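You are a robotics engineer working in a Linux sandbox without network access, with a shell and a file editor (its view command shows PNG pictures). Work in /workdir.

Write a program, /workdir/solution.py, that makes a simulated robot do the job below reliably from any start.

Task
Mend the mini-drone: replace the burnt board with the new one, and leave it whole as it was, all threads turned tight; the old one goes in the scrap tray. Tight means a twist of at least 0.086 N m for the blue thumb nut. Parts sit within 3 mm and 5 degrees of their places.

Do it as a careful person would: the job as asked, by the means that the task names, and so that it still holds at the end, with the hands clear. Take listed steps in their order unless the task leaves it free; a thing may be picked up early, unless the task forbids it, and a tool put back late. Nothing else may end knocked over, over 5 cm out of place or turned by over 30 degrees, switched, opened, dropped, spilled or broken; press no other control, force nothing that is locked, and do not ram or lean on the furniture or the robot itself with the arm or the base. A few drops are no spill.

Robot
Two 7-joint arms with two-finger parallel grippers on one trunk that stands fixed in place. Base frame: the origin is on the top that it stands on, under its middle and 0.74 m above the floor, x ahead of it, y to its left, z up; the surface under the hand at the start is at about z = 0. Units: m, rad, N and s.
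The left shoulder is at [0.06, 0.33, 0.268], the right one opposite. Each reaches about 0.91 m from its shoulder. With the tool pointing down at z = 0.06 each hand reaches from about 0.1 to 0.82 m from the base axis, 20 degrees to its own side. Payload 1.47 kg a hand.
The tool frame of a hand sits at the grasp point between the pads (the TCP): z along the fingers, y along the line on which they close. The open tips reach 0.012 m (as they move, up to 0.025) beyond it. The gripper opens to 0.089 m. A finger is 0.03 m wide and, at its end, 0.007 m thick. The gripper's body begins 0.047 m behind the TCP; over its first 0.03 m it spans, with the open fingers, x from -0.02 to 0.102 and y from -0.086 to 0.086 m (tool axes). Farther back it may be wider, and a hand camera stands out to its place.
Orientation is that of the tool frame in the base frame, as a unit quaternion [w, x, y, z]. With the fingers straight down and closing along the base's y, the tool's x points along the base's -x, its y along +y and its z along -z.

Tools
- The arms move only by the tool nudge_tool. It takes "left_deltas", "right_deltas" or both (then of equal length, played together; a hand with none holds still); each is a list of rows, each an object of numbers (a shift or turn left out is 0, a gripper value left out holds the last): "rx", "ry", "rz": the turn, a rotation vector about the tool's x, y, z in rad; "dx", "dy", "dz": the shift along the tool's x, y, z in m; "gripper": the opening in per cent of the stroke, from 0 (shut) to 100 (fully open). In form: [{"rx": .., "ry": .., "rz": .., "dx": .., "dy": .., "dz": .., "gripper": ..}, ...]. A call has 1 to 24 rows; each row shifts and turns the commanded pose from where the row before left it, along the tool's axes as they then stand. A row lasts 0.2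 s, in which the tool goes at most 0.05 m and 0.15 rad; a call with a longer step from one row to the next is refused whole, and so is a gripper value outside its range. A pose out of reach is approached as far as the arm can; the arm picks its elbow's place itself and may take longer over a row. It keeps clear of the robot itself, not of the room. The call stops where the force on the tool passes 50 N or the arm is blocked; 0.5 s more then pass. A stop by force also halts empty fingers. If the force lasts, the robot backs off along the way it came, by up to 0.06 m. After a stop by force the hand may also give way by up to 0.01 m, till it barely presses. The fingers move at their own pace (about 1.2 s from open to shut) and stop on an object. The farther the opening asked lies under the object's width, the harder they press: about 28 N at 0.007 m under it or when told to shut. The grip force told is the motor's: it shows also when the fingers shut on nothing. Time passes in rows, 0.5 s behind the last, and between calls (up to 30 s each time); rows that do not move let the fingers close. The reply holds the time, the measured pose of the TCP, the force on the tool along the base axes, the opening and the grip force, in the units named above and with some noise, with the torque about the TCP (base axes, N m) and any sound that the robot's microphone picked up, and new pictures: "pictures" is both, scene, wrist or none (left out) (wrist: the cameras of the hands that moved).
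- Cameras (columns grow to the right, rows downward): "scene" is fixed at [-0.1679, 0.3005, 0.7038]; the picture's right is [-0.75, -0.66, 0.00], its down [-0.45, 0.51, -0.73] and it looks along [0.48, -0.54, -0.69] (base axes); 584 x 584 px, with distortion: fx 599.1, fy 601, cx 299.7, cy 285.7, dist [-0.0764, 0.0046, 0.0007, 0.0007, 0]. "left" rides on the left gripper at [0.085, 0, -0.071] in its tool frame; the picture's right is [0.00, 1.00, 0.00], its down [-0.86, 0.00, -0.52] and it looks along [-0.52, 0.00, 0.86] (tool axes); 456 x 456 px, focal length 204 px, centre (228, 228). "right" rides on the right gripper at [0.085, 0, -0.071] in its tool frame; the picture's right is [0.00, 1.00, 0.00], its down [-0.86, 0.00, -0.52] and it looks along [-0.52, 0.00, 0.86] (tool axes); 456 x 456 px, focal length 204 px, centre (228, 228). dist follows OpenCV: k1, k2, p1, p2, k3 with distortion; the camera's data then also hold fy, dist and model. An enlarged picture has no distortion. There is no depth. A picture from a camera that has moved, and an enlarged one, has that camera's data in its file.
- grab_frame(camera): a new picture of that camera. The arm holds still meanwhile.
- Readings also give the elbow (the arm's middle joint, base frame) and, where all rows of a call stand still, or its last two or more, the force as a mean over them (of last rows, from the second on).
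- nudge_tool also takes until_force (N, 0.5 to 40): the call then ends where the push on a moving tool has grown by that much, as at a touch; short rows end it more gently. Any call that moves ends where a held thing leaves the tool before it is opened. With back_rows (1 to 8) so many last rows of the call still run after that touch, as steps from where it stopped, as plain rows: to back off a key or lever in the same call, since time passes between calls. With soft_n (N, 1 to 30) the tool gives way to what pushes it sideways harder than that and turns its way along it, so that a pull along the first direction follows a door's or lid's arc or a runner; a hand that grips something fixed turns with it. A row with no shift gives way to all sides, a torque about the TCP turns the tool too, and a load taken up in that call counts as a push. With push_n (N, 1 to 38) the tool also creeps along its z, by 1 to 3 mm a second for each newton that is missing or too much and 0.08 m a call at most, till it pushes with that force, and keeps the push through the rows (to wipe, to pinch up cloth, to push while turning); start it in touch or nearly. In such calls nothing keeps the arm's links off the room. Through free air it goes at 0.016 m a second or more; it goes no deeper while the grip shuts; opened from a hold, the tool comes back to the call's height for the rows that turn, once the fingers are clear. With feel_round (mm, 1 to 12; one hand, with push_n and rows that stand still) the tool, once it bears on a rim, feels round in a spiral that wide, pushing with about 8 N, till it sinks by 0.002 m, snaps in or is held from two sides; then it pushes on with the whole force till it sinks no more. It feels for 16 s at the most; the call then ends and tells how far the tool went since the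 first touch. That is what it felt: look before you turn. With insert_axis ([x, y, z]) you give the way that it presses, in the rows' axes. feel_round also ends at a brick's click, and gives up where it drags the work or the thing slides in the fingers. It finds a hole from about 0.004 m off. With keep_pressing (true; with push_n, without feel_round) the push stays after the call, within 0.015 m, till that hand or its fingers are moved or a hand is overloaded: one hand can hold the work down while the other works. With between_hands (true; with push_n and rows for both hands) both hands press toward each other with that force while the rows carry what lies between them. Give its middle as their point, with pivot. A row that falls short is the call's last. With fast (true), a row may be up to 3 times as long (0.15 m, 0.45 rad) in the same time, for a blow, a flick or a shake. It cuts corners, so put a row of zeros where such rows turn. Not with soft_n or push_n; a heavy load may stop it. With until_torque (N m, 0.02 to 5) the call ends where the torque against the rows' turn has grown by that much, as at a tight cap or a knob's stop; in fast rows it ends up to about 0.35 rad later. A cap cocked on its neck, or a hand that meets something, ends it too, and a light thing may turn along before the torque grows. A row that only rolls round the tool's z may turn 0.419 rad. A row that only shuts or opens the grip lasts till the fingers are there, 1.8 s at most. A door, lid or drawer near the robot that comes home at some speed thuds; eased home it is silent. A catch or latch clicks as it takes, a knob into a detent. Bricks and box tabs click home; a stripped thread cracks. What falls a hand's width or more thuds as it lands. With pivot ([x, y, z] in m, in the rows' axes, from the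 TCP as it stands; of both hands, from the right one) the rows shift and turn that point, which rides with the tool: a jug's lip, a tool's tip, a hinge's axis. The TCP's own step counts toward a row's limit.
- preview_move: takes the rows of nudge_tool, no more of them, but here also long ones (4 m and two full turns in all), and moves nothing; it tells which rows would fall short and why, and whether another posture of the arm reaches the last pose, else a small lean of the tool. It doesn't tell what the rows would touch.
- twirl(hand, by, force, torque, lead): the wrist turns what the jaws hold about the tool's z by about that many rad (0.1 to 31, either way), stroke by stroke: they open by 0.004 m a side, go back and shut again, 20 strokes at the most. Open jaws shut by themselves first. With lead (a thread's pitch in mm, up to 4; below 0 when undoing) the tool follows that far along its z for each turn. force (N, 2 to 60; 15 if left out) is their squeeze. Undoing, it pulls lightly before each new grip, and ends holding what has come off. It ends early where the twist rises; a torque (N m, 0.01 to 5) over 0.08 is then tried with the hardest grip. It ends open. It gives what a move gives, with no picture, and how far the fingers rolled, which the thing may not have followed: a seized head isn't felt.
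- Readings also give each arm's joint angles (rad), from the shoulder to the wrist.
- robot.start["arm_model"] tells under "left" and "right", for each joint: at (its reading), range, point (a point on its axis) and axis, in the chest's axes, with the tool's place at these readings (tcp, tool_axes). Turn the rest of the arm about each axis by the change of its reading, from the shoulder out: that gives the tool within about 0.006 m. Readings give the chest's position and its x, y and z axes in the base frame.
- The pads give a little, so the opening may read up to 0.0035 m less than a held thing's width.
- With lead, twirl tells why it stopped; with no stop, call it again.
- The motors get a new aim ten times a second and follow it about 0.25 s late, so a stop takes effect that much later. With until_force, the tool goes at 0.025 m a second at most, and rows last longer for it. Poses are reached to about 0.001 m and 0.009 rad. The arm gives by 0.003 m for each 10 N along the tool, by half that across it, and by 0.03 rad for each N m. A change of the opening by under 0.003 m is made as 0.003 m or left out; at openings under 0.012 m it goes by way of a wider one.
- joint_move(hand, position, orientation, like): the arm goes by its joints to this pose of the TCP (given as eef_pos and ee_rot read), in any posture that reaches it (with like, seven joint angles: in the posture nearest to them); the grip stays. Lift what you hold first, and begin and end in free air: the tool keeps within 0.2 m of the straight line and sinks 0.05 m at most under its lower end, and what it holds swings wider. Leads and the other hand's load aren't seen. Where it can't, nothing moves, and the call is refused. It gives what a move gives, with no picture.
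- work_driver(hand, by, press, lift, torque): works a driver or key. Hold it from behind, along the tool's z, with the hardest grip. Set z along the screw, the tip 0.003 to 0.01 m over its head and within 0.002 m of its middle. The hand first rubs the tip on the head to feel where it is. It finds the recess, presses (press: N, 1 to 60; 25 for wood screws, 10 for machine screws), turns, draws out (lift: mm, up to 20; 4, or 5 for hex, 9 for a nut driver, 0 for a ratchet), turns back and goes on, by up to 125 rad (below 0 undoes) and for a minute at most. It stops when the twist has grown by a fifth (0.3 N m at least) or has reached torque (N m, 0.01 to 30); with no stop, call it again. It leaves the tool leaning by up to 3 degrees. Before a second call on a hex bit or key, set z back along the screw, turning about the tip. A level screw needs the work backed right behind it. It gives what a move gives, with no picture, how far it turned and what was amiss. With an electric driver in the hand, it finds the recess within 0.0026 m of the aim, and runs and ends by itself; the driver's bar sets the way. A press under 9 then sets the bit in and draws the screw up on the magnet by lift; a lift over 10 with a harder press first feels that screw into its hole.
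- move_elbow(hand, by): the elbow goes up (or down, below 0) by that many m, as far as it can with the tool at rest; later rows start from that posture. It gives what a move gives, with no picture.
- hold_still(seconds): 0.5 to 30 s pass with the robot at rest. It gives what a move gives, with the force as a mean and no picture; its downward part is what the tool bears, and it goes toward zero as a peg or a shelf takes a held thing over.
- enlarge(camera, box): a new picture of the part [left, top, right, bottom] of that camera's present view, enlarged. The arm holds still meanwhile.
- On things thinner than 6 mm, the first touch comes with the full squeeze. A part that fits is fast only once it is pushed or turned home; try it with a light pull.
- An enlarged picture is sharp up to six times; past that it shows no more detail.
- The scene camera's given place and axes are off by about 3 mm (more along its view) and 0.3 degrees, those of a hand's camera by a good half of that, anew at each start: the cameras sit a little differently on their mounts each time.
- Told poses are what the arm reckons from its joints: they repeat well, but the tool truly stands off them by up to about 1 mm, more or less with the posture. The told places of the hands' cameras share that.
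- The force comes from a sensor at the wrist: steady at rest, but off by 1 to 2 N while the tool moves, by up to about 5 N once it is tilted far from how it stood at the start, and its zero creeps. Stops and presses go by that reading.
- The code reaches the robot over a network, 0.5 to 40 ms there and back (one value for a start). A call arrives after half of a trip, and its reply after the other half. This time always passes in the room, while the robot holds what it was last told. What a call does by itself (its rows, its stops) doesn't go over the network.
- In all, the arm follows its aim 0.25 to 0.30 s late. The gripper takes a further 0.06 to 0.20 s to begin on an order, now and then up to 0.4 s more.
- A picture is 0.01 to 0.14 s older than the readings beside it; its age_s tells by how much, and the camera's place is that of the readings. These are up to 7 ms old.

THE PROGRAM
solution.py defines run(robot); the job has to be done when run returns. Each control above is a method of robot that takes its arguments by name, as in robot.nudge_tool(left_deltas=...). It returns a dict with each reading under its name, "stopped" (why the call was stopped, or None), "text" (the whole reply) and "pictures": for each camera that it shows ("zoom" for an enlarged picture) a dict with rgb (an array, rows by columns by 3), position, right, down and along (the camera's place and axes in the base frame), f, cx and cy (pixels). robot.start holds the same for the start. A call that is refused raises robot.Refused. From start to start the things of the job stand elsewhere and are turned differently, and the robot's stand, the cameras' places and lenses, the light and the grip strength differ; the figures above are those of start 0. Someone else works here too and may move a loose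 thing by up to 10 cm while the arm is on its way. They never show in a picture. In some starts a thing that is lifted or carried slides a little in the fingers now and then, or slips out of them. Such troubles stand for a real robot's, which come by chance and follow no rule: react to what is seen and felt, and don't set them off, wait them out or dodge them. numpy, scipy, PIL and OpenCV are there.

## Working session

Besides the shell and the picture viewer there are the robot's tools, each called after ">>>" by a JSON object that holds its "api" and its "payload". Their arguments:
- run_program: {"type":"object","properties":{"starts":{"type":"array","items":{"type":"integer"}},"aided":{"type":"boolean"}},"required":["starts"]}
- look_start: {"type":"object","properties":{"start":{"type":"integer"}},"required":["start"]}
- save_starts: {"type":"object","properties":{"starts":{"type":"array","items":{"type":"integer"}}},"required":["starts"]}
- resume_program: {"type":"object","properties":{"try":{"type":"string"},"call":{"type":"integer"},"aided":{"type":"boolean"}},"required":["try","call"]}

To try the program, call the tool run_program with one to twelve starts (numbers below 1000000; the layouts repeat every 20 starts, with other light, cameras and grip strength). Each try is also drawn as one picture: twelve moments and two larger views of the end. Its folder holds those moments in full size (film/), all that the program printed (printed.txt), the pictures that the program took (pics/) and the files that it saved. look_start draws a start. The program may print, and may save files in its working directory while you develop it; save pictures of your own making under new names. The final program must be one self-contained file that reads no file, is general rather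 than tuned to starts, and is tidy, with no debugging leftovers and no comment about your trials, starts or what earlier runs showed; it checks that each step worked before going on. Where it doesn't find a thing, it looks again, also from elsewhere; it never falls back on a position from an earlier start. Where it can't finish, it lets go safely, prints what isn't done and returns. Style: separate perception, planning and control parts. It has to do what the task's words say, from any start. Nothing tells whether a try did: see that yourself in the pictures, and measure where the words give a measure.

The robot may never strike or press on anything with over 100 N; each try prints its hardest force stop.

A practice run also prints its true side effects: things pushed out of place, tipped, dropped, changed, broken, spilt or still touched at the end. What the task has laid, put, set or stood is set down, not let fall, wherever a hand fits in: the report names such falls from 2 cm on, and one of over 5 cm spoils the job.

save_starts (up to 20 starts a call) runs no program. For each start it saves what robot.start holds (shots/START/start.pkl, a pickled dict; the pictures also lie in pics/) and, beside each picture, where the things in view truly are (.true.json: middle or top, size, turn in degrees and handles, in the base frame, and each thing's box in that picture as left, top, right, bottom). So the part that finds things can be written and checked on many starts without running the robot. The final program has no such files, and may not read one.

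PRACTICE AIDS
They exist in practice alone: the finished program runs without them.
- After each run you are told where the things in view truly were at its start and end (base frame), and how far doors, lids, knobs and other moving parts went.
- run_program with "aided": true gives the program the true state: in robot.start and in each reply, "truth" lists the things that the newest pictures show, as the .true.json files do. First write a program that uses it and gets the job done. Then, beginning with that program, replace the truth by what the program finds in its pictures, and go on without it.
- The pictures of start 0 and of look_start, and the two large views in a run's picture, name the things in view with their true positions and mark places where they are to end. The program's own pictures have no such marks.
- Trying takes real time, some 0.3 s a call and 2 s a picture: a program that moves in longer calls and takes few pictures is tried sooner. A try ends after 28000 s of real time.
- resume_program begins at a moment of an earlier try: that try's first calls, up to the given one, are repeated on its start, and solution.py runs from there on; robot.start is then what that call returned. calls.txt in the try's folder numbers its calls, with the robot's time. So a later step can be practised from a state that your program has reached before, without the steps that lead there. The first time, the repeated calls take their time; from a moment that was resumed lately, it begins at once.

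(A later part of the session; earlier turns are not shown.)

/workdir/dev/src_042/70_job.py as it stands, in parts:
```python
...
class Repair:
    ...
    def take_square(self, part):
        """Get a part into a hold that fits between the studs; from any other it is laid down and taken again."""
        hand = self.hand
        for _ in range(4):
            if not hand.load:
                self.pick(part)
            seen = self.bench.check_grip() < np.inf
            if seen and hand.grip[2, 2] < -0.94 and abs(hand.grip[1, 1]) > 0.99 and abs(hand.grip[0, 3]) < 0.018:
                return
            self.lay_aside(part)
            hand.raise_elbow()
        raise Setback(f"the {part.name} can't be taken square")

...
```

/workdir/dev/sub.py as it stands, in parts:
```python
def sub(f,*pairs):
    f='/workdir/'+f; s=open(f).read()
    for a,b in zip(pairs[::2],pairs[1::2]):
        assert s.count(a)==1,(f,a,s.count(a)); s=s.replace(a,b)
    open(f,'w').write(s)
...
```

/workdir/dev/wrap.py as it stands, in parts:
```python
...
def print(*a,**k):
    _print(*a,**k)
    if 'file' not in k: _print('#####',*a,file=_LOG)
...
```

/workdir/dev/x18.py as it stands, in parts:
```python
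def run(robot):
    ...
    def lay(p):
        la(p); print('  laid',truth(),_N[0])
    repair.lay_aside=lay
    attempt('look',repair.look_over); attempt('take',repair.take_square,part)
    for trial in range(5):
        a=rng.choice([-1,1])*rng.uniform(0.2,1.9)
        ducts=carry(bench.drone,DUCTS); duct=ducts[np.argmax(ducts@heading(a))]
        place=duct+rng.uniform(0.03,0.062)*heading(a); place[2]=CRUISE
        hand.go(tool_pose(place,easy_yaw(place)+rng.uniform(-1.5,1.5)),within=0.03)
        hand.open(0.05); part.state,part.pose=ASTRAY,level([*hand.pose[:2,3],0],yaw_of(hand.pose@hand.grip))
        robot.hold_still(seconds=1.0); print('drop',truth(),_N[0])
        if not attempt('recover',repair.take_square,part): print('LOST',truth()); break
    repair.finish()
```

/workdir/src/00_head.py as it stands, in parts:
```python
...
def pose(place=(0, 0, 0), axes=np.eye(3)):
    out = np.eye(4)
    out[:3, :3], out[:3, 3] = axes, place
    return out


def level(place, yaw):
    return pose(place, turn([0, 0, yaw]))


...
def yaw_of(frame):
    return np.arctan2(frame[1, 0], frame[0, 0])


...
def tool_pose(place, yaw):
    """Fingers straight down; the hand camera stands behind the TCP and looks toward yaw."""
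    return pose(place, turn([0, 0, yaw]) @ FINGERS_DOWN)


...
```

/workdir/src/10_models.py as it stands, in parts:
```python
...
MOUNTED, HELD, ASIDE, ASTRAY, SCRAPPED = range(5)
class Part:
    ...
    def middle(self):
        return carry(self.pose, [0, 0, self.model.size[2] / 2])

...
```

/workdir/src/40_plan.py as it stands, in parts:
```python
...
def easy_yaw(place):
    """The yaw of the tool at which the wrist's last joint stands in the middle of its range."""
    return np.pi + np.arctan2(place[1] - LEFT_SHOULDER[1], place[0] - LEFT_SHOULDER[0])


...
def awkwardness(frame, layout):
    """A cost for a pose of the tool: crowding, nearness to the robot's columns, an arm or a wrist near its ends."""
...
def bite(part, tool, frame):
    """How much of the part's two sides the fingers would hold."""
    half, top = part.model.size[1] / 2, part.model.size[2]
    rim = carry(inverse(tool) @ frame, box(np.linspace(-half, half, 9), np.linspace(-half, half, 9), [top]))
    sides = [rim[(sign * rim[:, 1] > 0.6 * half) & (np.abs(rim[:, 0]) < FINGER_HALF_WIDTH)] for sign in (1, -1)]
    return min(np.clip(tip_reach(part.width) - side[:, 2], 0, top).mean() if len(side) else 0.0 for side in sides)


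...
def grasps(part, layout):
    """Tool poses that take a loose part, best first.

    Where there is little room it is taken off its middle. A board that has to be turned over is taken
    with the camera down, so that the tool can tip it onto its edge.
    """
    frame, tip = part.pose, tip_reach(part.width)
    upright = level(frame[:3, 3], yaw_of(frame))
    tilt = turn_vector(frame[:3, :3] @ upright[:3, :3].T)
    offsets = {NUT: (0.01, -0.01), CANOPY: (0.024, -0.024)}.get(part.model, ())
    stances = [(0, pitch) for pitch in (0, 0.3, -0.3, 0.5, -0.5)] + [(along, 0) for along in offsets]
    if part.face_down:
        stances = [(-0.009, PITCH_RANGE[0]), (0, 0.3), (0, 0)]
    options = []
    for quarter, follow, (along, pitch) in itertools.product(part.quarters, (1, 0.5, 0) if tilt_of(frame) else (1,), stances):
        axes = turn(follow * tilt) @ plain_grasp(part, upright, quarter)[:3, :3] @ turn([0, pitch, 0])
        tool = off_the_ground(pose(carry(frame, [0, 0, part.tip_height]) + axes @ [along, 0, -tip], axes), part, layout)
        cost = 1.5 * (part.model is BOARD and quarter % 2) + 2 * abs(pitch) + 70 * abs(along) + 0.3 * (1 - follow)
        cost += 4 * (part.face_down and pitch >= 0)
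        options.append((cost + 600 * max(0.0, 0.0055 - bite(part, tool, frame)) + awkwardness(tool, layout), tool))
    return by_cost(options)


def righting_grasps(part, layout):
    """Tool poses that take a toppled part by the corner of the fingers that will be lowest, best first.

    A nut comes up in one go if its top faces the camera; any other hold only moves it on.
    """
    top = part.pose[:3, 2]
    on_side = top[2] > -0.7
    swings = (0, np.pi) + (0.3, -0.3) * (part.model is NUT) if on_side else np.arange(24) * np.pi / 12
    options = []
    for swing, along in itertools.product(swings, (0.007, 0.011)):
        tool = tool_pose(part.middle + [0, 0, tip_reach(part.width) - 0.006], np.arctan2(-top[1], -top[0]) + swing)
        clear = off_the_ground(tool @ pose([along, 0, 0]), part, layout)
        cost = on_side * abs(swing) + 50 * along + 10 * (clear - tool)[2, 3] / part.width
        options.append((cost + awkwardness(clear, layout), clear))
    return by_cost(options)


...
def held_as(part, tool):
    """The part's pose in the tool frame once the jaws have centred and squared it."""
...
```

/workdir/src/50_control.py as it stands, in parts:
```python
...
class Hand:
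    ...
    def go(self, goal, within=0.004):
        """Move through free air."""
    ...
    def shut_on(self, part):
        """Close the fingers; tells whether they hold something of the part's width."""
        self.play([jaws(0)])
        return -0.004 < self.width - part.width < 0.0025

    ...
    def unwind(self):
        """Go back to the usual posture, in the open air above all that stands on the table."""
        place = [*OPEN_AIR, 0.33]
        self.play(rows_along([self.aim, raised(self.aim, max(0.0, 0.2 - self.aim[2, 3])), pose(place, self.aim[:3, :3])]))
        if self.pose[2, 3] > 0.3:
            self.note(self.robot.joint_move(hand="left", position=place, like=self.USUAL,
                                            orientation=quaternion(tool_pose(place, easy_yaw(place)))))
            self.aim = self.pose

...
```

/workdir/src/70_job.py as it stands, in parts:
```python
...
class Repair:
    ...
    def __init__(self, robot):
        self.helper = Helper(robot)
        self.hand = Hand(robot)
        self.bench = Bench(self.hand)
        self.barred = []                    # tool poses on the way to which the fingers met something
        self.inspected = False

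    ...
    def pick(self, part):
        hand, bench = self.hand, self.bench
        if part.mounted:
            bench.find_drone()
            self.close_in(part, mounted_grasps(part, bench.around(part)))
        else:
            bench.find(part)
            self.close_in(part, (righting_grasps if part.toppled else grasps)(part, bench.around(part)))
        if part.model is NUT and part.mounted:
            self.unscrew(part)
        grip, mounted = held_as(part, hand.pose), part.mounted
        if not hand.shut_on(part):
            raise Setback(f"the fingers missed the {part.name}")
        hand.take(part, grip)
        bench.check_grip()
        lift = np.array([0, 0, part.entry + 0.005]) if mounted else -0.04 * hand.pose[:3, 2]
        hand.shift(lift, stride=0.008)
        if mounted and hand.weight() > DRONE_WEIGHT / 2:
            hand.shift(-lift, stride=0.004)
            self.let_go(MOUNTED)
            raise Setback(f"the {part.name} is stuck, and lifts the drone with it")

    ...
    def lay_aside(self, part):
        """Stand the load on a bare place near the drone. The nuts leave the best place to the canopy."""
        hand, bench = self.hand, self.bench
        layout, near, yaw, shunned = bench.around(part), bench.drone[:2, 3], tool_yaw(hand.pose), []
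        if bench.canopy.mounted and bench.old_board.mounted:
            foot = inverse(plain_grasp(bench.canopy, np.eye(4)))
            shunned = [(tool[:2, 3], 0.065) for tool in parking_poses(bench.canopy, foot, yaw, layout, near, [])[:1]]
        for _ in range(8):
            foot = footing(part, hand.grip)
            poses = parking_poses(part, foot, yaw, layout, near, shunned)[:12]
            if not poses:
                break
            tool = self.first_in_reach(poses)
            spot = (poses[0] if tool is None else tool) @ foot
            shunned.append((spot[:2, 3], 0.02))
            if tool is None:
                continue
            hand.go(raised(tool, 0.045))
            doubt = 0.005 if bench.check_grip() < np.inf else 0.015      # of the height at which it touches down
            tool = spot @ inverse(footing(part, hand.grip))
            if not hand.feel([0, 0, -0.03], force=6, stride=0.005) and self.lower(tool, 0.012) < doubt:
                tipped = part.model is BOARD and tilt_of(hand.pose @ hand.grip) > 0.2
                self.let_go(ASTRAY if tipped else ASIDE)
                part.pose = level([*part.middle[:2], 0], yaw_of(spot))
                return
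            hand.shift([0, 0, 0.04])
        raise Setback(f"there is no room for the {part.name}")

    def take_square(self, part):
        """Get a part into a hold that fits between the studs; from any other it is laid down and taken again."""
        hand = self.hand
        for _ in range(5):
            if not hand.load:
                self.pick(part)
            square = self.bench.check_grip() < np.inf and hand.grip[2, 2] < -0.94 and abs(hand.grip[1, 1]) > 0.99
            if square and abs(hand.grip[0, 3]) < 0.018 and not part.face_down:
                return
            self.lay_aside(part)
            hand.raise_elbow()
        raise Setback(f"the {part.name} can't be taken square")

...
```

```bash
cd /workdir; grep -v "^    go" runs/060_start7/log.txt | cut -c1-190 | awk '/^123 /{f=1} f' | grep -v "truth \(blue\|burnt\|drone can\|ducted\)" | awk '/fit board/{last=$0; next} {if(last){print last; last=""} print}' | sed -n 1,34p
```

```text
123 grab_frame {'camera': 'left'}
      truth new board [0.336, -0.233, 0.005] 1.0 180 [0.0, 0.009]
##### drop [(336, -233, 5, 't', 180)] 123
124 move_ 0  {'hand': 'left', 'by': 0.2} t=231.1 [0.3185, -0.2184, 0.1356] q7 -0.885 [1.2, 0.5, -0.1, 1.6, 0.0, 1.0, -0.9] E [0.136, 0.1491, 0.492] w 0.0503 F [0.1, 0.6, 0.6] T [-0.08, 0.02,
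125 preview 3 ok
126 nudge 7   t=233.1 [0.3432, -0.1633, 0.1147] q7 -0.967 w 0.0503 F [0.4, 0.24, 0.44] T [-0.02, 0.07, -0.01] 
127 enlarge {'camera': 'left', 'box': [165, 76, 291, 202]}
      truth new board [0.336, -0.233, 0.005] 1.0 180 [0.0, 0.009]
128 nudge 7   t=235.0 [0.3184, -0.2183, 0.1148] q7 -0.894 w 0.0503 F [0.3, 0.41, 0.35] T [-0.07, 0.05, 0.01] 
129 enlarge {'camera': 'left', 'box': [174, 153, 280, 259]}
      truth new board [0.336, -0.233, 0.005] 1.0 180 [0.0, 0.009]
    fit board 2 from [337.4 -232.1 -0.0] y1.6 t0.0 to [337.4 -232.2 0.7] y1.4 t0.5 0.97 
130 preview 7 ok
131 nudge 1 [52]  t=259.6 [0.3183, -0.2182, 0.1148] q7 -0.894 w 0.0462 F [0.37, 0.64, 0.3] T [-0.09, 0.05, -0.01] 
132 nudge 23   t=264.7 [0.379, -0.2314, 0.1074] q7 0.843 E [0.22, 0.1, 0.3699] w 0.0462 F [0.24, 0.38, 0.03] T [-0.07, 0.01, 0.03] 
133 hold_ 0  {'seconds': 0.5} t=265.8 [0.379, -0.2314, 0.1075] q7 0.843 E [0.22, 0.1, 0.3699] w 0.0462 F [0.18, 0.5, 0.25] T [-0.06, 0.0, 0.02] 
    weight -0.02
134 enlarge {'camera': 'left', 'box': [189, 162, 265, 238]}
      truth new board [0.336, -0.233, 0.005] 1.0 180 [0.0, 0.009]
    fit board 1 from [337.4 -232.2 0.0] y1.4 t0.0 to [337.8 -232.4 -0.0] y1.6 t0.0 0.95 
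135 nudge 6   t=267.6 [0.3744, -0.2315, 0.0987] q7 0.833 w 0.0462 F [0.27, 0.74, 0.0] T [-0.09, 0.0, 0.04] 
136 nudge 24  {'until_force': 3.0} t=272.9 [0.3584, -0.232, 0.0662] q7 0.791 E [0.2029, 0.094, 0.3789] w 0.0462 F [0.7, 0.3, 0.5] T [-0.03, 0.06, 0.01] 
137 nudge 7  {'until_force': 3.0} t=274.9 [0.3543, -0.2323, 0.0569] q7 0.784 w 0.0462 F [0.3, 0.2, 0.3] T [-0.02, 0.02, 0.0] 
    held_as [10.0097 -0.     58.3947] -25.9
138 nudge 1 [0]  t=276.4 [0.3543, -0.2324, 0.0568] q7 0.784 w 0.0 F [0.23, 0.18, 0.26] T [-0.03, 0.01, 0.01] 
#####   recover the fingers missed the new board 138
139 nudge 1 [9]  t=277.6 [0.3543, -0.2324, 0.0568] q7 0.784 w 0.0082 F [0.24, 0.16, 0.26] T [-0.01, 0.01, 0.0] 
140 nudge 8   t=279.7 [0.3544, -0.2315, 0.1356] q7 0.848 w 0.0082 F [0.6, 0.5, 0.1] T [-0.05, 0.07, 0.02] 
141 nudge 1 [100]  t=281.6 [0.3544, -0.2314, 0.1353] q7 0.848 w 0.0887 F [0.55, 0.44, 0.08] T [-0.05, 0.07, 0.02] 
142 move_ 0  {'hand': 'left', 'by': 0.2} t=282.5 [0.3544, -0.2314, 0.1353] q7 0.848 [1.1, 0.9, -0.2, 0.9, 0.5, 1.6, 0.8] E [0.2, 0.1039, 0.4008] w 0.0887 F [0.6, 0.5, 0.0] T [-0.07, 0.08, 0.
143 preview 3 ok
144 nudge 9   t=284.9 [0.2775, -0.2337, 0.1145] q7 1.065 w 0.0887 F [0.36, 0.8, 0.61] T [-0.13, 0.04, -0.01] 
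145 enlarge {'camera': 'left', 'box': [164, 76, 290, 202]}
      truth new board [0.336, -0.233, 0.005] 1.0 180 [0.0, 0.009]
```

```bash
cd /workdir && grep -v "^    go" runs/060_start13/log.txt | cut -c1-190 | awk '/^92 /{f=1} f' | grep -v "truth\|fit board" | sed -n 1,52p; tail -8 runs/060_start19/log.txt | cut -c1-330
```

```text
92 preview 12 fall short: row 9, 10, 11, 12 (row 9: the arm would meet the other arm; short by 0.007 m and 0.244 rad; another posture of the arm reaches the last po
93 preview 11 fall short: row 9, 10, 11 (row 9: the arm would meet the other arm; short by 0.009 m and 0.244 rad; another posture of the arm reaches the last pose)
94 preview 11 fall short: row 9, 10 (row 9: the arm would meet the other arm; short by 0.004 m and 0.087 rad; another posture of the arm reaches the last pose)
95 preview 10 ok
96 nudge 24   t=166.1 [0.3284, -0.0164, 0.1653] q7 -0.759 E [0.023, 0.3229, 0.5629] w 0.0344 F [0.4, -0.1, 0.2] T [0.01, 0.06, -0.01] 
97 nudge 21   t=171.2 [0.3327, 0.0946, 0.0691] q7 0.117 E [0.1639, 0.1189, 0.4509] w 0.0344 F [0.47, -0.17, 0.61] T [-0.03, 0.19, 0.03] 
98 enlarge {'camera': 'left', 'box': [174, 204, 282, 312]}
    check_grip (0.06, array([ 9.1275, -0.    , 27.9964]), np.float64(-25.5))
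99 nudge 7  {'until_force': 6} t=173.2 [0.3325, 0.0943, 0.0392] q7 0.195 [1.1, 0.8, 0.3, 2.5, 1.4, -1.4, 0.2] w 0.0344 F [0.1, -0.6, 1.0] T [0.01, 0.17, 0.09] 
100 nudge 5   t=174.8 [0.3324, 0.0942, 0.0364] q7 0.201 w 0.0344 F [-0.02, -0.32, 0.74] T [0.0, 0.12, 0.06] 
101 nudge 12  {'until_force': 3.0} t=177.4 [0.3324, 0.094, 0.0246] q7 0.225 w 0.0344 F [0.4, -0.4, 1.5] T [0.0, 0.12, 0.03] stopped in row 10 (left hand): the force on the tool changed by as
    lower 0.07
102 nudge 1 [52]  t=178.6 [0.332, 0.0947, 0.0247] q7 0.229 w 0.0464 F [0.36, -0.31, 0.79] T [0.0, 0.11, 0.05] 
103 nudge 3   t=179.3 [0.3171, 0.0925, 0.0322] q7 0.227 w 0.0464 F [0.0, -0.6, 0.9] T [0.01, 0.13, 0.08] left hand out of reach, approached as far as the arm can: row 1 (row 1: the arm would
104 grab_frame {'camera': 'left'}
#####   laid [(356, 97, 17, 't', 90)] 104
105 move_ 0  {'hand': 'left', 'by': 0.2} t=180.3 [0.3175, 0.0929, 0.032] q7 0.237 [1.3, 0.8, 0.2, 2.5, 1.5, -1.3, 0.2] E [0.1221, 0.0839, 0.4241] w 0.0464 F [-0.1, -0.4, 0.9] T [0.0, 0.13, 0
106 preview 10 fall short: row 6, 7, 8, 9, 10 (row 6: joint 6, 7 at its end (1 is at the shoulder); short by 0.007 m and 0.401 rad; another posture of the arm reache
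107 preview 7 ok
108 nudge 24   t=185.7 [0.3491, 0.1569, 0.135] q7 -3.019 E [0.2809, 0.4199, 0.4462] w 0.0464 F [0.2, 0.2, 0.3] T [-0.05, 0.03, 0.0] 
109 nudge 5   t=187.3 [0.3492, 0.1572, 0.1145] q7 -3.002 w 0.0464 F [0.4, 0.04, -0.31] T [-0.04, 0.04, 0.0] 
110 enlarge {'camera': 'left', 'box': [164, 76, 290, 202]}
111 nudge 7   t=189.3 [0.3577, 0.0972, 0.1145] q7 -2.95 w 0.0464 F [0.1, 0.03, 0.22] T [-0.05, 0.01, -0.01] 
112 enlarge {'camera': 'left', 'box': [175, 153, 281, 259]}
    on_edge (array([355.5007,  97.5468,  17.25  ]), array([0.9935, 0.1118, 0.0208]))
113 preview 6 fall short: row 2, 3, 4, 5, 6 (row 2: joint 6, 7 at its end (1 is at the shoulder); short by 0.001 m and 0.314 rad; another posture of the arm reaches
114 preview 6 fall short: row 2, 3, 4, 5, 6 (row 2: joint 6, 7 at its end (1 is at the shoulder); short by 0.001 m and 0.314 rad; another posture of the arm reaches
#####   recover the new board is out of reach 114
115 nudge 1 [61]  t=208.7 [0.3574, 0.0968, 0.1144] q7 -2.944 w 0.0544 F [0.09, 0.12, 0.39] T [-0.06, 0.02, -0.01] 
116 nudge 3   t=209.8 [0.3569, 0.0974, 0.135] q7 -2.962 w 0.0544 F [-0.1, 0.2, 0.4] T [-0.04, -0.03, 0.0] 
117 nudge 1 [100]  t=211.2 [0.3569, 0.0974, 0.135] q7 -2.962 w 0.0888 F [-0.14, 0.1, 0.45] T [0.0, -0.03, 0.01] 
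118 move_ 0  {'hand': 'left', 'by': 0.2} t=212.1 [0.3569, 0.0974, 0.135] q7 -3.06 [2.8, -0.8, -1.7, 2.0, 2.2, -1.2, -3.1] E [0.283, 0.354, 0.4632] w 0.0888 F [0.2, 0.0, 0.0] T [-0.02, 0.02, 
119 preview 3 ok
120 nudge 7   t=214.1 [0.348, 0.1566, 0.1267] q7 -3.035 w 0.0888 F [0.01, 0.24, 0.21] T [-0.06, -0.03, 0.0] 
121 enlarge {'camera': 'left', 'box': [165, 77, 291, 203]}
122 nudge 7   t=216.1 [0.3553, 0.0977, 0.1267] q7 -2.978 w 0.0888 F [0.36, -0.13, 0.05] T [-0.03, 0.02, 0.01] 
123 enlarge {'camera': 'left', 'box': [174, 152, 281, 259]}
    on_edge (array([355.5172,  97.6986,  17.25  ]), array([0.9931, 0.1155, 0.0208]))
124 preview 6 fall short: row 2, 3, 4, 5, 6 (row 2: joint 6, 7 at its end (1 is at the shoulder); short by 0.001 m and 0.297 rad; another posture of the arm reaches
125 preview 6 fall short: row 2, 3, 4, 5, 6 (row 2: joint 6, 7 at its end (1 is at the shoulder); short by 0.001 m and 0.297 rad; another posture of the arm reaches
#####   recover the new board is out of reach 125
126 nudge 1 [100]  t=247.0 [0.3553, 0.0977, 0.1267] q7 -2.978 w 0.0888 F [0.15, 0.16, 0.05] T [-0.06, 0.01, -0.01] 
127 nudge 2   t=248.0 [0.3557, 0.0971, 0.1352] q7 -2.985 w 0.0888 F [-0.1, 0.2, 0.3] T [-0.06, -0.02, -0.01] 
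128 move_ 0  {'hand': 'left', 'by': 0.2} t=248.9 [0.3556, 0.0972, 0.1351] q7 -3.06 [2.8, -0.8, -1.7, 2.0, 2.2, -1.2, -3.1] E [0.2829, 0.3539, 0.4639] w 0.0888 F [0.1, 0.0, 0.1] T [-0.01, 0.0
129 nudge 9   t=251.1 [0.3303, 0.0296, 0.2918] q7 -3.06 w 0.0888 F [0.1, -0.1, 0.1] T [-0.01, 0.02, 0.01] left hand out of reach, approached as far as the arm can: row 8 (row 8: joint 1, 7 a
130 nudge 8   t=251.8 [0.3296, 0.0289, 0.2938] q7 -3.002 w 0.0888 F [0.3, -0.1, 0.2] T [-0.01, 0.05, 0.0] left hand out of reach, approached as far as the arm can: row 1 (row 1: joint 1 at i
#####   recover the arm didn't get through: out of reach 130
131 nudge 1 [100]  t=252.6 [0.3296, 0.0289, 0.2938] q7 -3.002 w 0.0888 F [0.36, -0.02, 0.11] T [0.0, 0.05, 0.0] 
132 nudge 2   t=253.5 [0.3296, 0.0289, 0.2938] q7 -3.002 w 0.0888 F [0.41, -0.03, 0.1] T [-0.04, 0.05, 0.01] 
133 move_ 0  {'hand': 'left', 'by': 0.2} t=254.4 [0.3296, 0.029, 0.2937] q7 -3.026 [3.1, -0.8, -1.5, 1.6, 2.3, -1.6, -3.0] E [0.27, 0.2961, 0.4759] w 0.0888 F [0.5, -0.4, 0.3] T [0.05, 0.07,
134 preview 3 ok
135 nudge 12   t=257.4 [0.3485, 0.1574, 0.1271] q7 -3.016 w 0.0888 F [0.41, 0.08, -0.09] T [-0.04, 0.03, 0.0] 
      truth blue thumb nut [0.297, -0.125, 0.059] -91.0 0 [0.053, 0.065]
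      truth blue thumb nut [0.359, -0.127, 0.059] -91.0 0 [0.053, 0.065]
      truth burnt board [0.328, -0.126, 0.038] -91.0 0 [0.033, 0.042]
    fit board 1 from [382.6 34.5 40.2] y-2.6 t0.3 to [382.6 34.5 40.1] y-2.6 t0.3 0.76 
    fit board 1 from [382.6 34.5 36.2] y-2.6 t0.3 to [382.6 34.5 40.1] y-2.6 t0.3 0.76 
    fit board 1 from [382.6 34.5 32.2] y-2.6 t0.3 to [382.9 34.3 32.1] y-2.6 t3.3 0.1 
    check_grip (0.01, array([ 0.0258,  0.    , 24.3998]), np.float64(0.0))
194 nudge 19   t=381.4 [0.398, -0.1222, 0.1336] q7 -3.077 E [0.224, 0.086, 0.315] w 0.0345 F [-0.5, -0.3, -0.6] T [0.06, -0.08, 0.01] left hand out of reach, approached as far as the arm can: row 11 (row 11: joint 6, 7 at its end (1 is at the shoulder); short by 0.025 m and 0.14 rad)
```

```bash
cd /workdir && cat > dev/ed.py <<'EOF'
from sub import *
sub('src/40_plan.py',
'''        cost += 4 * (part.face_down and pitch >= 0)
        options.append((cost + 600 * max(0.0, 0.0055 - bite(part, tool, frame)) + awkwardness(tool, layout), tool))
''','''        held = bite(part, tool, frame)
        cost += 4 * (part.face_down and pitch >= 0) + 600 * max(0.0, 0.0055 - held)
        if held > 0.001:
            options.append((cost + awkwardness(tool, layout), tool))
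''',
'''        cost = on_side * abs(swing) + 50 * along + 10 * (clear - tool)[2, 3] / part.width
        options.append((cost + awkwardness(clear, layout), clear))
''','''        lift = (clear - tool)[2, 3] / part.width
        if lift < 0.6:
            options.append((on_side * abs(swing) + 50 * along + 10 * lift + awkwardness(clear, layout), clear))
''')
sub('src/50_control.py','''        if self.pose[2, 3] > 0.3:
''','''        if self.pose[2, 3] > 0.24:
''')
sub('src/70_job.py',
'''        self.barred = []                    # tool poses on the way to which the fingers met something
''','''        self.barred = []                    # tool poses in which a part couldn't be taken
''',
'''        grip, mounted = held_as(part, hand.pose), part.mounted
        if not hand.shut_on(part):
''','''        grip, mounted = held_as(part, hand.pose), part.mounted
        if not hand.shut_on(part):
            self.barred += [hand.pose] * (part.state == ASTRAY)
''',
'''                part.pose = level([*part.middle[:2], 0], yaw_of(spot))
                return
''','''                part.pose = level([*part.middle[:2], 0], yaw_of(spot))
                if hand.pose[2, 2] > -0.75:         # tipping the tool far over leaves the arm twisted
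                    hand.unwind()
                return
''')
sub('dev/x18.py','''        hand.go(tool_pose(place,easy_yaw(place)+rng.uniform(-1.5,1.5)),within=0.03)
''','''        try: hand.go(tool_pose(place,easy_yaw(place)+rng.uniform(-1.5,1.5)),within=0.03)
        except Trouble as t: print('harness move',t,_N[0])
        if not hand.load: print('slipped on its own')
''','range(5):','range(4):')
EOF
cd dev && python ed.py && cd .. && ./build.sh dev/wrap.py dev/x18.py && for s in 1 4; do tail -2 runs/060_start$s/log.txt | cut -c1-330; done;  grep -v "^    go" runs/060_start2/log.txt | cut -c1-190 | awk '/^44 /{f=1} f' | grep -v "truth \(blue\|burnt\|drone can\|ducted\)" | awk '/fit board/{last=$0; next} {if(last){print last; last=""} print}' | grep "fit\|on_edge\|held\|####\|\[0\]\|truth" | uniq | head -30
```

```text
2116 solution.py
166 nudge 1   t=315.3 [0.1555, -0.228, 0.135] q7 0.958 w 0.0344 F [-0.25, -0.13, 0.33] T [0.03, -0.03, 0.0] 
167 nudge 6   t=316.1 [0.1555, -0.228, 0.135] q7 0.958 w 0.0344 F [-0.4, -0.2, 0.4] T [0.04, -0.06, 0.0] left hand out of reach, approached as far as the arm can: row 1 (row 1: the arm would meet the other arm; short by 0.02 m and 0.0 rad)
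    check_grip (0.04, array([-0.0067,  0.    , 26.6008]), np.float64(-0.3))
82 nudge 24   t=113.6 [0.1625, -0.2112, 0.1364] q7 1.164 E [0.087, 0.1799, 0.5241] w 0.0344 F [0.3, -0.5, 0.1] T [0.06, 0.05, -0.01] left hand out of reach, approached as far as the arm can: row 17 (row 17: the arm would meet the other arm; short by 0.006 m and 0.0 rad)
      truth new board [0.474, -0.172, 0.017] 90.0 120 [0.0, 0.034]
##### drop [(474, -172, 17, 't', 120)] 44
      truth new board [0.474, -0.172, 0.017] 90.0 120 [0.0, 0.034]
    fit board 2 from [463.7 -173.3 24.3] y83.4 t34.5 to [463.3 -173.6 28.2] y84.4 t39.2 0.1 
      truth new board [0.474, -0.172, 0.017] 90.0 120 [0.0, 0.034]
    fit board 1 from [478.0 -171.8 15.0] y90.0 t60.6 to [478.2 -172.1 15.0] y90.3 t60.6 0.62 
#####   recover the fingers met something by the new board 57
      truth new board [0.475, -0.172, 0.017] 90.0 123 [0.0, 0.034]
    fit board 2 from [465.7 -170.8 22.9] y80.6 t32.1 to [470.0 -172.5 17.7] y87.2 t25.7 0.32 
      truth new board [0.475, -0.172, 0.017] 90.0 123 [0.0, 0.034]
    fit board 1 from [478.7 -172.1 15.1] y90.1 t57.6 to [478.4 -173.0 15.1] y89.6 t57.6 0.75 
    held_as [10.7098 -0.0961 58.5564] -25.8
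76 nudge 1 [0]  t=184.5 [0.4509, -0.1887, 0.065] q7 -0.183 w 0.0 F [0.92, -0.15, 1.08] T [-0.03, 0.17, 0.07] 
#####   recover the fingers missed the new board 76
      truth new board [0.475, -0.172, 0.017] 90.0 123 [0.0, 0.034]
    fit board 2 from [475.2 -172.1 13.3] y90.0 t40.1 to [478.7 -172.1 14.7] y90.4 t56.9 0.84 
      truth new board [0.475, -0.172, 0.017] 90.0 123 [0.0, 0.034]
    fit board 1 from [478.7 -172.1 14.7] y90.4 t56.9 to [478.8 -172.4 14.7] y90.1 t56.9 0.83 
    held_as [ 9.5305 -0.0891 58.7653] -25.6
102 nudge 1 [0]  t=261.0 [0.451, -0.1894, 0.0636] q7 -0.162 w 0.0 F [0.86, 0.04, 1.05] T [-0.04, 0.16, 0.05] 
#####   recover the fingers missed the new board 102
      truth new board [0.475, -0.172, 0.017] 90.0 123 [0.0, 0.034]
    fit board 2 from [475.7 -171.9 12.9] y90.4 t40.1 to [479.3 -171.8 13.8] y90.9 t56.4 0.81 
      truth new board [0.475, -0.172, 0.017] 90.0 123 [0.0, 0.034]
    fit board 1 from [479.3 -171.8 13.8] y90.9 t56.4 to [479.1 -171.2 13.8] y90.4 t56.5 0.78 
    held_as [10.5941 -0.0897 59.008 ] -25.7
122 nudge 1 [0]  t=323.2 [0.4516, -0.1877, 0.0619] q7 -0.183 w 0.0 F [1.12, -0.42, 1.65] T [-0.03, 0.2, 0.08] 
#####   recover the fingers missed the new board 122
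      truth new board [0.475, -0.172, 0.017] 90.0 123 [0.0, 0.034]
##### LOST [(475, -172, 17, 't', 123)]
```

>>> {"api": "run_program", "payload": {"starts": [7,13,2,19,9,6], "aided": true}}

```text
start 7: the program ran to its end; ended at 544 s after 236 calls; force stops 0; side effects: none; picture: runs/061_start7/film.png
truly, at the start (base frame, m): ducted frame middle [0.267, -0.113, 0.03], turned -101.0 degrees; new board middle [0.399, 0.062, 0.005], turned 116.0 degrees; drone canopy middle [0.268, -0.113, 0.043], turned -101.0 degrees; blue thumb nut middle [0.237, -0.107, 0.059], turned -101.0 degrees; blue thumb nut middle [0.298, -0.119, 0.059], turned -101.0 degrees; burnt board middle [0.268, -0.113, 0.038], turned -101.0 degrees; scrap tray top [0.28, -0.3, 0.004], turned -93.0 degrees; mini-drone leaflet middle [0.568, -0.152, 0.133], turned -82.0 degrees; lithium cell middle [0.431, 0.193, 0.041], turned -90.0 degrees; scrap tray middle [0.28, -0.3, 0.011], turned -93.0 degrees; lithium cell middle [0.379, 0.193, 0.041], turned -90.0 degrees; spares pad middle [0.28, 0.06, 0.004], turned -86.0 degrees; lithium cell middle [0.431, 0.245, 0.041], turned -90.0 degrees; lithium cell middle [0.379, 0.245, 0.041], turned -90.0 degrees; cell stand middle [0.405, 0.245, 0.009], turned -90.0 degrees; red socket cap middle [0.293, 0.21, 0.014], turned -90.0 degrees
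truly, at the end (base frame, m): ducted frame middle [0.267, -0.114, 0.03], turned -101.0 degrees; new board middle [0.346, -0.217, 0.018], turned 107.0 degrees; drone canopy middle [0.268, -0.114, 0.043], turned -101.0 degrees; blue thumb nut middle [0.238, -0.108, 0.059], turned -101.0 degrees; blue thumb nut middle [0.299, -0.12, 0.059], turned -101.0 degrees; burnt board middle [0.268, -0.114, 0.038], turned -101.0 degrees; scrap tray top [0.28, -0.3, 0.004], turned -93.0 degrees; scrap tray middle [0.28, -0.3, 0.011], turned -93.0 degrees; mini-drone leaflet middle [0.568, -0.152, 0.133], turned -82.0 degrees; spares pad middle [0.28, 0.06, 0.004], turned -86.0 degrees; lithium cell middle [0.379, 0.193, 0.041], turned -90.0 degrees; lithium cell middle [0.431, 0.193, 0.041], turned -90.0 degrees
drop [(323, -209, 35, 't', 0)] 46
drop [(338, -14, 17, 't', 90)] 68
  laid [(367, 117, 5, 't', 0)] 96
drop [(355, 10, 5, 't', 180)] 117
  laid [(366, 117, 5, 't', 0)] 147
drop [(345, -217, 18, 't', 65)] 168
  recover the fingers met something by the new board 180
  recover the fingers met something by the new board 195
  recover the fingers met something by the new board 216
  recover the fingers met something by the new board 231
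LOST [(346, -217, 18, 't', 66)]

start 13: the program ran to its end; ended at 402 s after 229 calls; force stops 0; side effects: none; picture: runs/061_start13/film.png
truly, at the start (base frame, m): ducted frame middle [0.19, -0.119, 0.03], turned -78.0 degrees; new board middle [0.272, 0.136, 0.013], turned 5.0 degrees; drone canopy middle [0.191, -0.119, 0.043], turned -78.0 degrees; blue thumb nut middle [0.16, -0.126, 0.059], turned -78.0 degrees; blue thumb nut middle [0.221, -0.113, 0.059], turned -78.0 degrees; burnt board middle [0.191, -0.119, 0.038], turned -78.0 degrees; scrap tray top [0.23, -0.3, 0.004], turned -93.0 degrees; scrap tray middle [0.23, -0.3, 0.011], turned -93.0 degrees; mini-drone leaflet middle [0.459, -0.155, 0.133], turned -88.0 degrees; lithium cell middle [0.381, 0.193, 0.041], turned -90.0 degrees; lithium cell middle [0.329, 0.193, 0.041], turned -90.0 degrees; spares pad middle [0.264, 0.091, 0.004], turned -71.0 degrees; lithium cell middle [0.381, 0.245, 0.041], turned -90.0 degrees; lithium cell middle [0.329, 0.245, 0.041], turned -90.0 degrees; cell stand middle [0.355, 0.245, 0.009], turned -90.0 degrees; lithium cell middle [0.381, 0.297, 0.041], turned -90.0 degrees
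truly, at the end (base frame, m): ducted frame middle [0.19, -0.12, 0.03], turned -78.0 degrees; new board middle [0.315, -0.038, 0.005], turned -71.0 degrees; drone canopy middle [0.191, -0.12, 0.043], turned -78.0 degrees; blue thumb nut middle [0.161, -0.126, 0.059], turned -78.0 degrees; blue thumb nut middle [0.222, -0.114, 0.059], turned -78.0 degrees; burnt board middle [0.191, -0.12, 0.038], turned -78.0 degrees; scrap tray top [0.23, -0.3, 0.004], turned -93.0 degrees; mini-drone leaflet middle [0.459, -0.155, 0.133], turned -88.0 degrees; spares pad middle [0.264, 0.091, 0.004], turned -71.0 degrees; lithium cell middle [0.329, 0.193, 0.041], turned -90.0 degrees; lithium cell middle [0.381, 0.193, 0.041], turned -90.0 degrees; red socket cap middle [0.243, 0.21, 0.014], turned -90.0 degrees; lithium cell middle [0.329, 0.245, 0.041], turned -90.0 degrees; lithium cell middle [0.381, 0.245, 0.041], turned -90.0 degrees; brass thumb nut middle [0.187, 0.21, 0.012], turned 90.0 degrees; scrap tray middle [0.23, -0.3, 0.011], turned -93.0 degrees
drop [(273, -193, 35, 't', 0)] 44
drop [(295, -209, 5, 't', 0)] 66
drop [(283, -181, 35, 't', 0)] 88
drop [(335, -188, 5, 't', 180)] 110
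  laid [(343, 118, 17, 't', 90)] 147
  laid [(327, 14, 5, 't', 0)] 175
  laid [(293, 4, 5, 't', 0)] 202
  laid [(315, -38, 5, 't', 0)] 228

start 2: the program ran to its end; ended at 288 s after 116 calls; force stops 0; side effects: none; picture: runs/061_start2/film.png
truly, at the start (base frame, m): ducted frame middle [0.352, -0.105, 0.03], turned -82.0 degrees; new board middle [0.176, -0.166, 0.005], turned 26.0 degrees; drone canopy middle [0.353, -0.105, 0.043], turned -82.0 degrees; blue thumb nut middle [0.322, -0.109, 0.059], turned -82.0 degrees; blue thumb nut middle [0.384, -0.1, 0.059], turned -82.0 degrees; burnt board middle [0.353, -0.105, 0.038], turned -82.0 degrees; scrap tray top [0.23, -0.3, 0.004], turned -93.0 degrees; mini-drone leaflet middle [0.569, -0.115, 0.133], turned -90.0 degrees; lithium cell middle [0.381, 0.193, 0.041], turned -90.0 degrees; lithium cell middle [0.329, 0.193, 0.041], turned -90.0 degrees; lithium cell middle [0.381, 0.245, 0.041], turned -90.0 degrees; lithium cell middle [0.329, 0.245, 0.041], turned -90.0 degrees; cell stand middle [0.355, 0.245, 0.009], turned -90.0 degrees; spares pad middle [0.23, 0.06, 0.004], turned -86.0 degrees; lithium cell middle [0.381, 0.297, 0.041], turned -90.0 degrees; lithium cell middle [0.329, 0.297, 0.041], turned -90.0 degrees
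truly, at the end (base frame, m): ducted frame middle [0.346, -0.104, 0.03], turned -84.0 degrees; new board middle [0.45, -0.197, 0.005], turned -3.0 degrees; drone canopy middle [0.347, -0.104, 0.043], turned -84.0 degrees; blue thumb nut middle [0.316, -0.107, 0.059], turned -84.0 degrees; blue thumb nut middle [0.378, -0.1, 0.059], turned -84.0 degrees; burnt board middle [0.347, -0.103, 0.038], turned -84.0 degrees; scrap tray top [0.23, -0.3, 0.004], turned -93.0 degrees; mini-drone leaflet middle [0.569, -0.115, 0.133], turned -90.0 degrees; scrap tray middle [0.23, -0.3, 0.011], turned -93.0 degrees; spares pad middle [0.23, 0.06, 0.004], turned -86.0 degrees
drop [(464, -188, 14, 't', 144)] 44
  recover the fingers met something by the new board 57
  recover the arm didn't get through: out of reach 70
  recover the arm didn't get through: out of reach 92
  recover the fingers met something by the new board 111
LOST [(450, -197, 5, 't', 180)]

start 19: the program ran to its end; ended at 618 s after 306 calls; force stops 0; side effects: none; picture: runs/061_start19/film.png
truly, at the start (base frame, m): ducted frame middle [0.326, -0.125, 0.03], turned -92.0 degrees; new board middle [0.315, 0.03, 0.005], turned -29.0 degrees; drone canopy middle [0.327, -0.125, 0.043], turned -92.0 degrees; blue thumb nut middle [0.296, -0.124, 0.059], turned -92.0 degrees; blue thumb nut middle [0.358, -0.126, 0.059], turned -92.0 degrees; burnt board middle [0.327, -0.125, 0.038], turned -92.0 degrees; scrap tray top [0.23, -0.3, 0.004], turned -93.0 degrees; mini-drone leaflet middle [0.569, -0.115, 0.133], turned -90.0 degrees; scrap tray middle [0.23, -0.3, 0.011], turned -93.0 degrees; lithium cell middle [0.381, 0.193, 0.041], turned -90.0 degrees; lithium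 cell middle [0.329, 0.193, 0.041], turned -90.0 degrees; lithium cell middle [0.381, 0.245, 0.041], turned -90.0 degrees; lithium cell middle [0.329, 0.245, 0.041], turned -90.0 degrees; lithium cell middle [0.381, 0.297, 0.041], turned -90.0 degrees; cell stand middle [0.355, 0.245, 0.009], turned -90.0 degrees; spares pad middle [0.23, 0.06, 0.004], turned -86.0 degrees
truly, at the end (base frame, m): ducted frame middle [0.326, -0.126, 0.03], turned -92.0 degrees; new board middle [0.389, 0.025, 0.005], turned 18.0 degrees; drone canopy middle [0.327, -0.126, 0.043], turned -92.0 degrees; blue thumb nut middle [0.296, -0.125, 0.059], turned -92.0 degrees; blue thumb nut middle [0.358, -0.127, 0.059], turned -92.0 degrees; burnt board middle [0.327, -0.126, 0.038], turned -92.0 degrees; scrap tray top [0.23, -0.3, 0.004], turned -93.0 degrees; lithium cell middle [0.381, 0.193, 0.041], turned -90.0 degrees; lithium cell middle [0.329, 0.193, 0.041], turned -90.0 degrees; mini-drone leaflet middle [0.569, -0.115, 0.133], turned -90.0 degrees; spares pad middle [0.23, 0.06, 0.004], turned -86.0 degrees; lithium cell middle [0.381, 0.245, 0.041], turned -90.0 degrees; lithium cell middle [0.329, 0.245, 0.041], turned -90.0 degrees; cell stand middle [0.355, 0.245, 0.009], turned -90.0 degrees; red socket cap middle [0.243, 0.21, 0.014], turned -90.0 degrees; lithium cell middle [0.381, 0.297, 0.041], turned -90.0 degrees
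drop [(413, -193, 35, 't', 0)] 44
drop [(271, -203, 37, 't', 7)] 66
drop [(299, 69, 17, 't', 90)] 88
  laid [(380, 46, 5, 't', 180)] 127
  laid [(418, 97, 17, 't', 90)] 163
  laid [(380, 46, 5, 't', 0)] 190
drop [(429, 23, 5, 't', 180)] 211
  laid [(377, 45, 17, 't', 90)] 251
  laid [(370, 57, 5, 't', 0)] 278
  laid [(389, 25, 5, 't', 0)] 305

start 9: the program ran to its end; ended at 560 s after 313 calls; force stops 0; side effects: none; picture: runs/061_start9/film.png
truly, at the start (base frame, m): ducted frame middle [0.207, -0.162, 0.03], turned -80.0 degrees; new board middle [0.249, -0.001, 0.011], turned -155.0 degrees; drone canopy middle [0.208, -0.162, 0.043], turned -80.0 degrees; blue thumb nut middle [0.177, -0.167, 0.059], turned -80.0 degrees; blue thumb nut middle [0.238, -0.157, 0.059], turned -80.0 degrees; burnt board middle [0.208, -0.162, 0.038], turned -80.0 degrees; scrap tray top [0.28, -0.35, 0.004], turned -93.0 degrees; mini-drone leaflet middle [0.531, -0.173, 0.133], turned -99.0 degrees; lithium cell middle [0.431, 0.143, 0.041], turned -90.0 degrees; lithium cell middle [0.379, 0.143, 0.041], turned -90.0 degrees; spares pad middle [0.29, 0.023, 0.004], turned -68.0 degrees; lithium cell middle [0.431, 0.195, 0.041], turned -90.0 degrees; lithium cell middle [0.379, 0.195, 0.041], turned -90.0 degrees; cell stand middle [0.405, 0.195, 0.009], turned -90.0 degrees; red socket cap middle [0.293, 0.16, 0.014], turned -90.0 degrees; scrap tray middle [0.28, -0.35, 0.011], turned -93.0 degrees
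truly, at the end (base frame, m): ducted frame middle [0.205, -0.164, 0.03], turned -80.0 degrees; new board middle [0.179, 0.056, 0.005], turned -147.0 degrees; drone canopy middle [0.206, -0.164, 0.043], turned -80.0 degrees; blue thumb nut middle [0.176, -0.169, 0.059], turned -80.0 degrees; burnt board middle [0.207, -0.163, 0.038], turned -80.0 degrees; scrap tray top [0.28, -0.351, 0.004], turned -93.0 degrees; brass thumb nut middle [0.237, 0.16, 0.012], turned 90.0 degrees; spares pad middle [0.29, 0.023, 0.004], turned -68.0 degrees; red socket cap middle [0.293, 0.16, 0.014], turned -90.0 degrees; small parts board middle [0.265, 0.195, 0.01], turned -90.0 degrees; brass thumb nut middle [0.237, 0.23, 0.012], turned 90.0 degrees; purple fuse middle [0.293, 0.23, 0.024], turned -90.0 degrees; lithium cell middle [0.379, 0.143, 0.041], turned -90.0 degrees; lithium cell middle [0.379, 0.195, 0.041], turned -90.0 degrees; lithium cell middle [0.431, 0.143, 0.041], turned -90.0 degrees; cell stand middle [0.405, 0.195, 0.009], turned -90.0 degrees
  laid [(188, 68, 5, 't', 0)] 49
harness move the new board slipped out of the fingers 66
slipped on its own
drop [(334, -154, 5, 't', 180)] 69
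  laid [(396, 3, 17, 't', 90)] 100
  laid [(390, 26, 5, 't', 0)] 127
drop [(295, -216, 36, 't', 5)] 148
drop [(366, -244, 5, 't', 0)] 170
drop [(292, -262, 5, 't', 180)] 202
  laid [] 230
  laid [(386, 34, 17, 't', 90)] 258
  laid [(390, 25, 5, 't', 0)] 285
  laid [(179, 56, 5, 't', 0)] 312

start 6: the program ran to its end; ended at 539 s after 288 calls; force stops 0; side effects: none; picture: runs/061_start6/film.png
truly, at the start (base frame, m): ducted frame middle [0.236, -0.102, 0.03], turned -89.0 degrees; new board middle [0.374, -0.105, 0.005], turned 124.0 degrees; drone canopy middle [0.237, -0.102, 0.043], turned -89.0 degrees; blue thumb nut middle [0.206, -0.103, 0.059], turned -89.0 degrees; blue thumb nut middle [0.268, -0.102, 0.059], turned -89.0 degrees; burnt board middle [0.237, -0.102, 0.038], turned -89.0 degrees; scrap tray top [0.23, -0.3, 0.004], turned -93.0 degrees; mini-drone leaflet middle [0.548, -0.091, 0.133], turned -86.0 degrees; lithium cell middle [0.381, 0.193, 0.041], turned -90.0 degrees; scrap tray middle [0.23, -0.3, 0.011], turned -93.0 degrees; lithium cell middle [0.329, 0.193, 0.041], turned -90.0 degrees; spares pad middle [0.23, 0.06, 0.004], turned -86.0 degrees; cell stand middle [0.355, 0.245, 0.009], turned -90.0 degrees; red socket cap middle [0.243, 0.21, 0.014], turned -90.0 degrees; small parts board middle [0.215, 0.245, 0.01], turned -90.0 degrees
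truly, at the end (base frame, m): ducted frame middle [0.235, -0.104, 0.03], turned -89.0 degrees; new board middle [0.357, -0.196, 0.005], turned -119.0 degrees; drone canopy middle [0.236, -0.104, 0.043], turned -89.0 degrees; blue thumb nut middle [0.205, -0.104, 0.059], turned -89.0 degrees; blue thumb nut middle [0.267, -0.103, 0.059], turned -89.0 degrees; burnt board middle [0.236, -0.104, 0.038], turned -89.0 degrees; scrap tray top [0.23, -0.3, 0.004], turned -93.0 degrees; mini-drone leaflet middle [0.548, -0.091, 0.133], turned -86.0 degrees; scrap tray middle [0.23, -0.3, 0.011], turned -93.0 degrees; spares pad middle [0.23, 0.06, 0.004], turned -86.0 degrees
drop [(310, -248, 5, 't', 180)] 45
  laid [(284, 136, 17, 't', 90)] 77
  laid [(316, 120, 5, 't', 0)] 104
  recover the fingers missed the new board 118
drop [(335, 11, 5, 't', 180)] 153
  recover the fingers met something by the new board 166
  recover the fingers met something by the new board 182
  recover the new board slipped out of the fingers 211
drop [(179, -185, 36, 't', 5)] 237
drop [(314, -181, 35, 't', 0)] 259
  laid [(357, -196, 5, 't', 0)] 287
```

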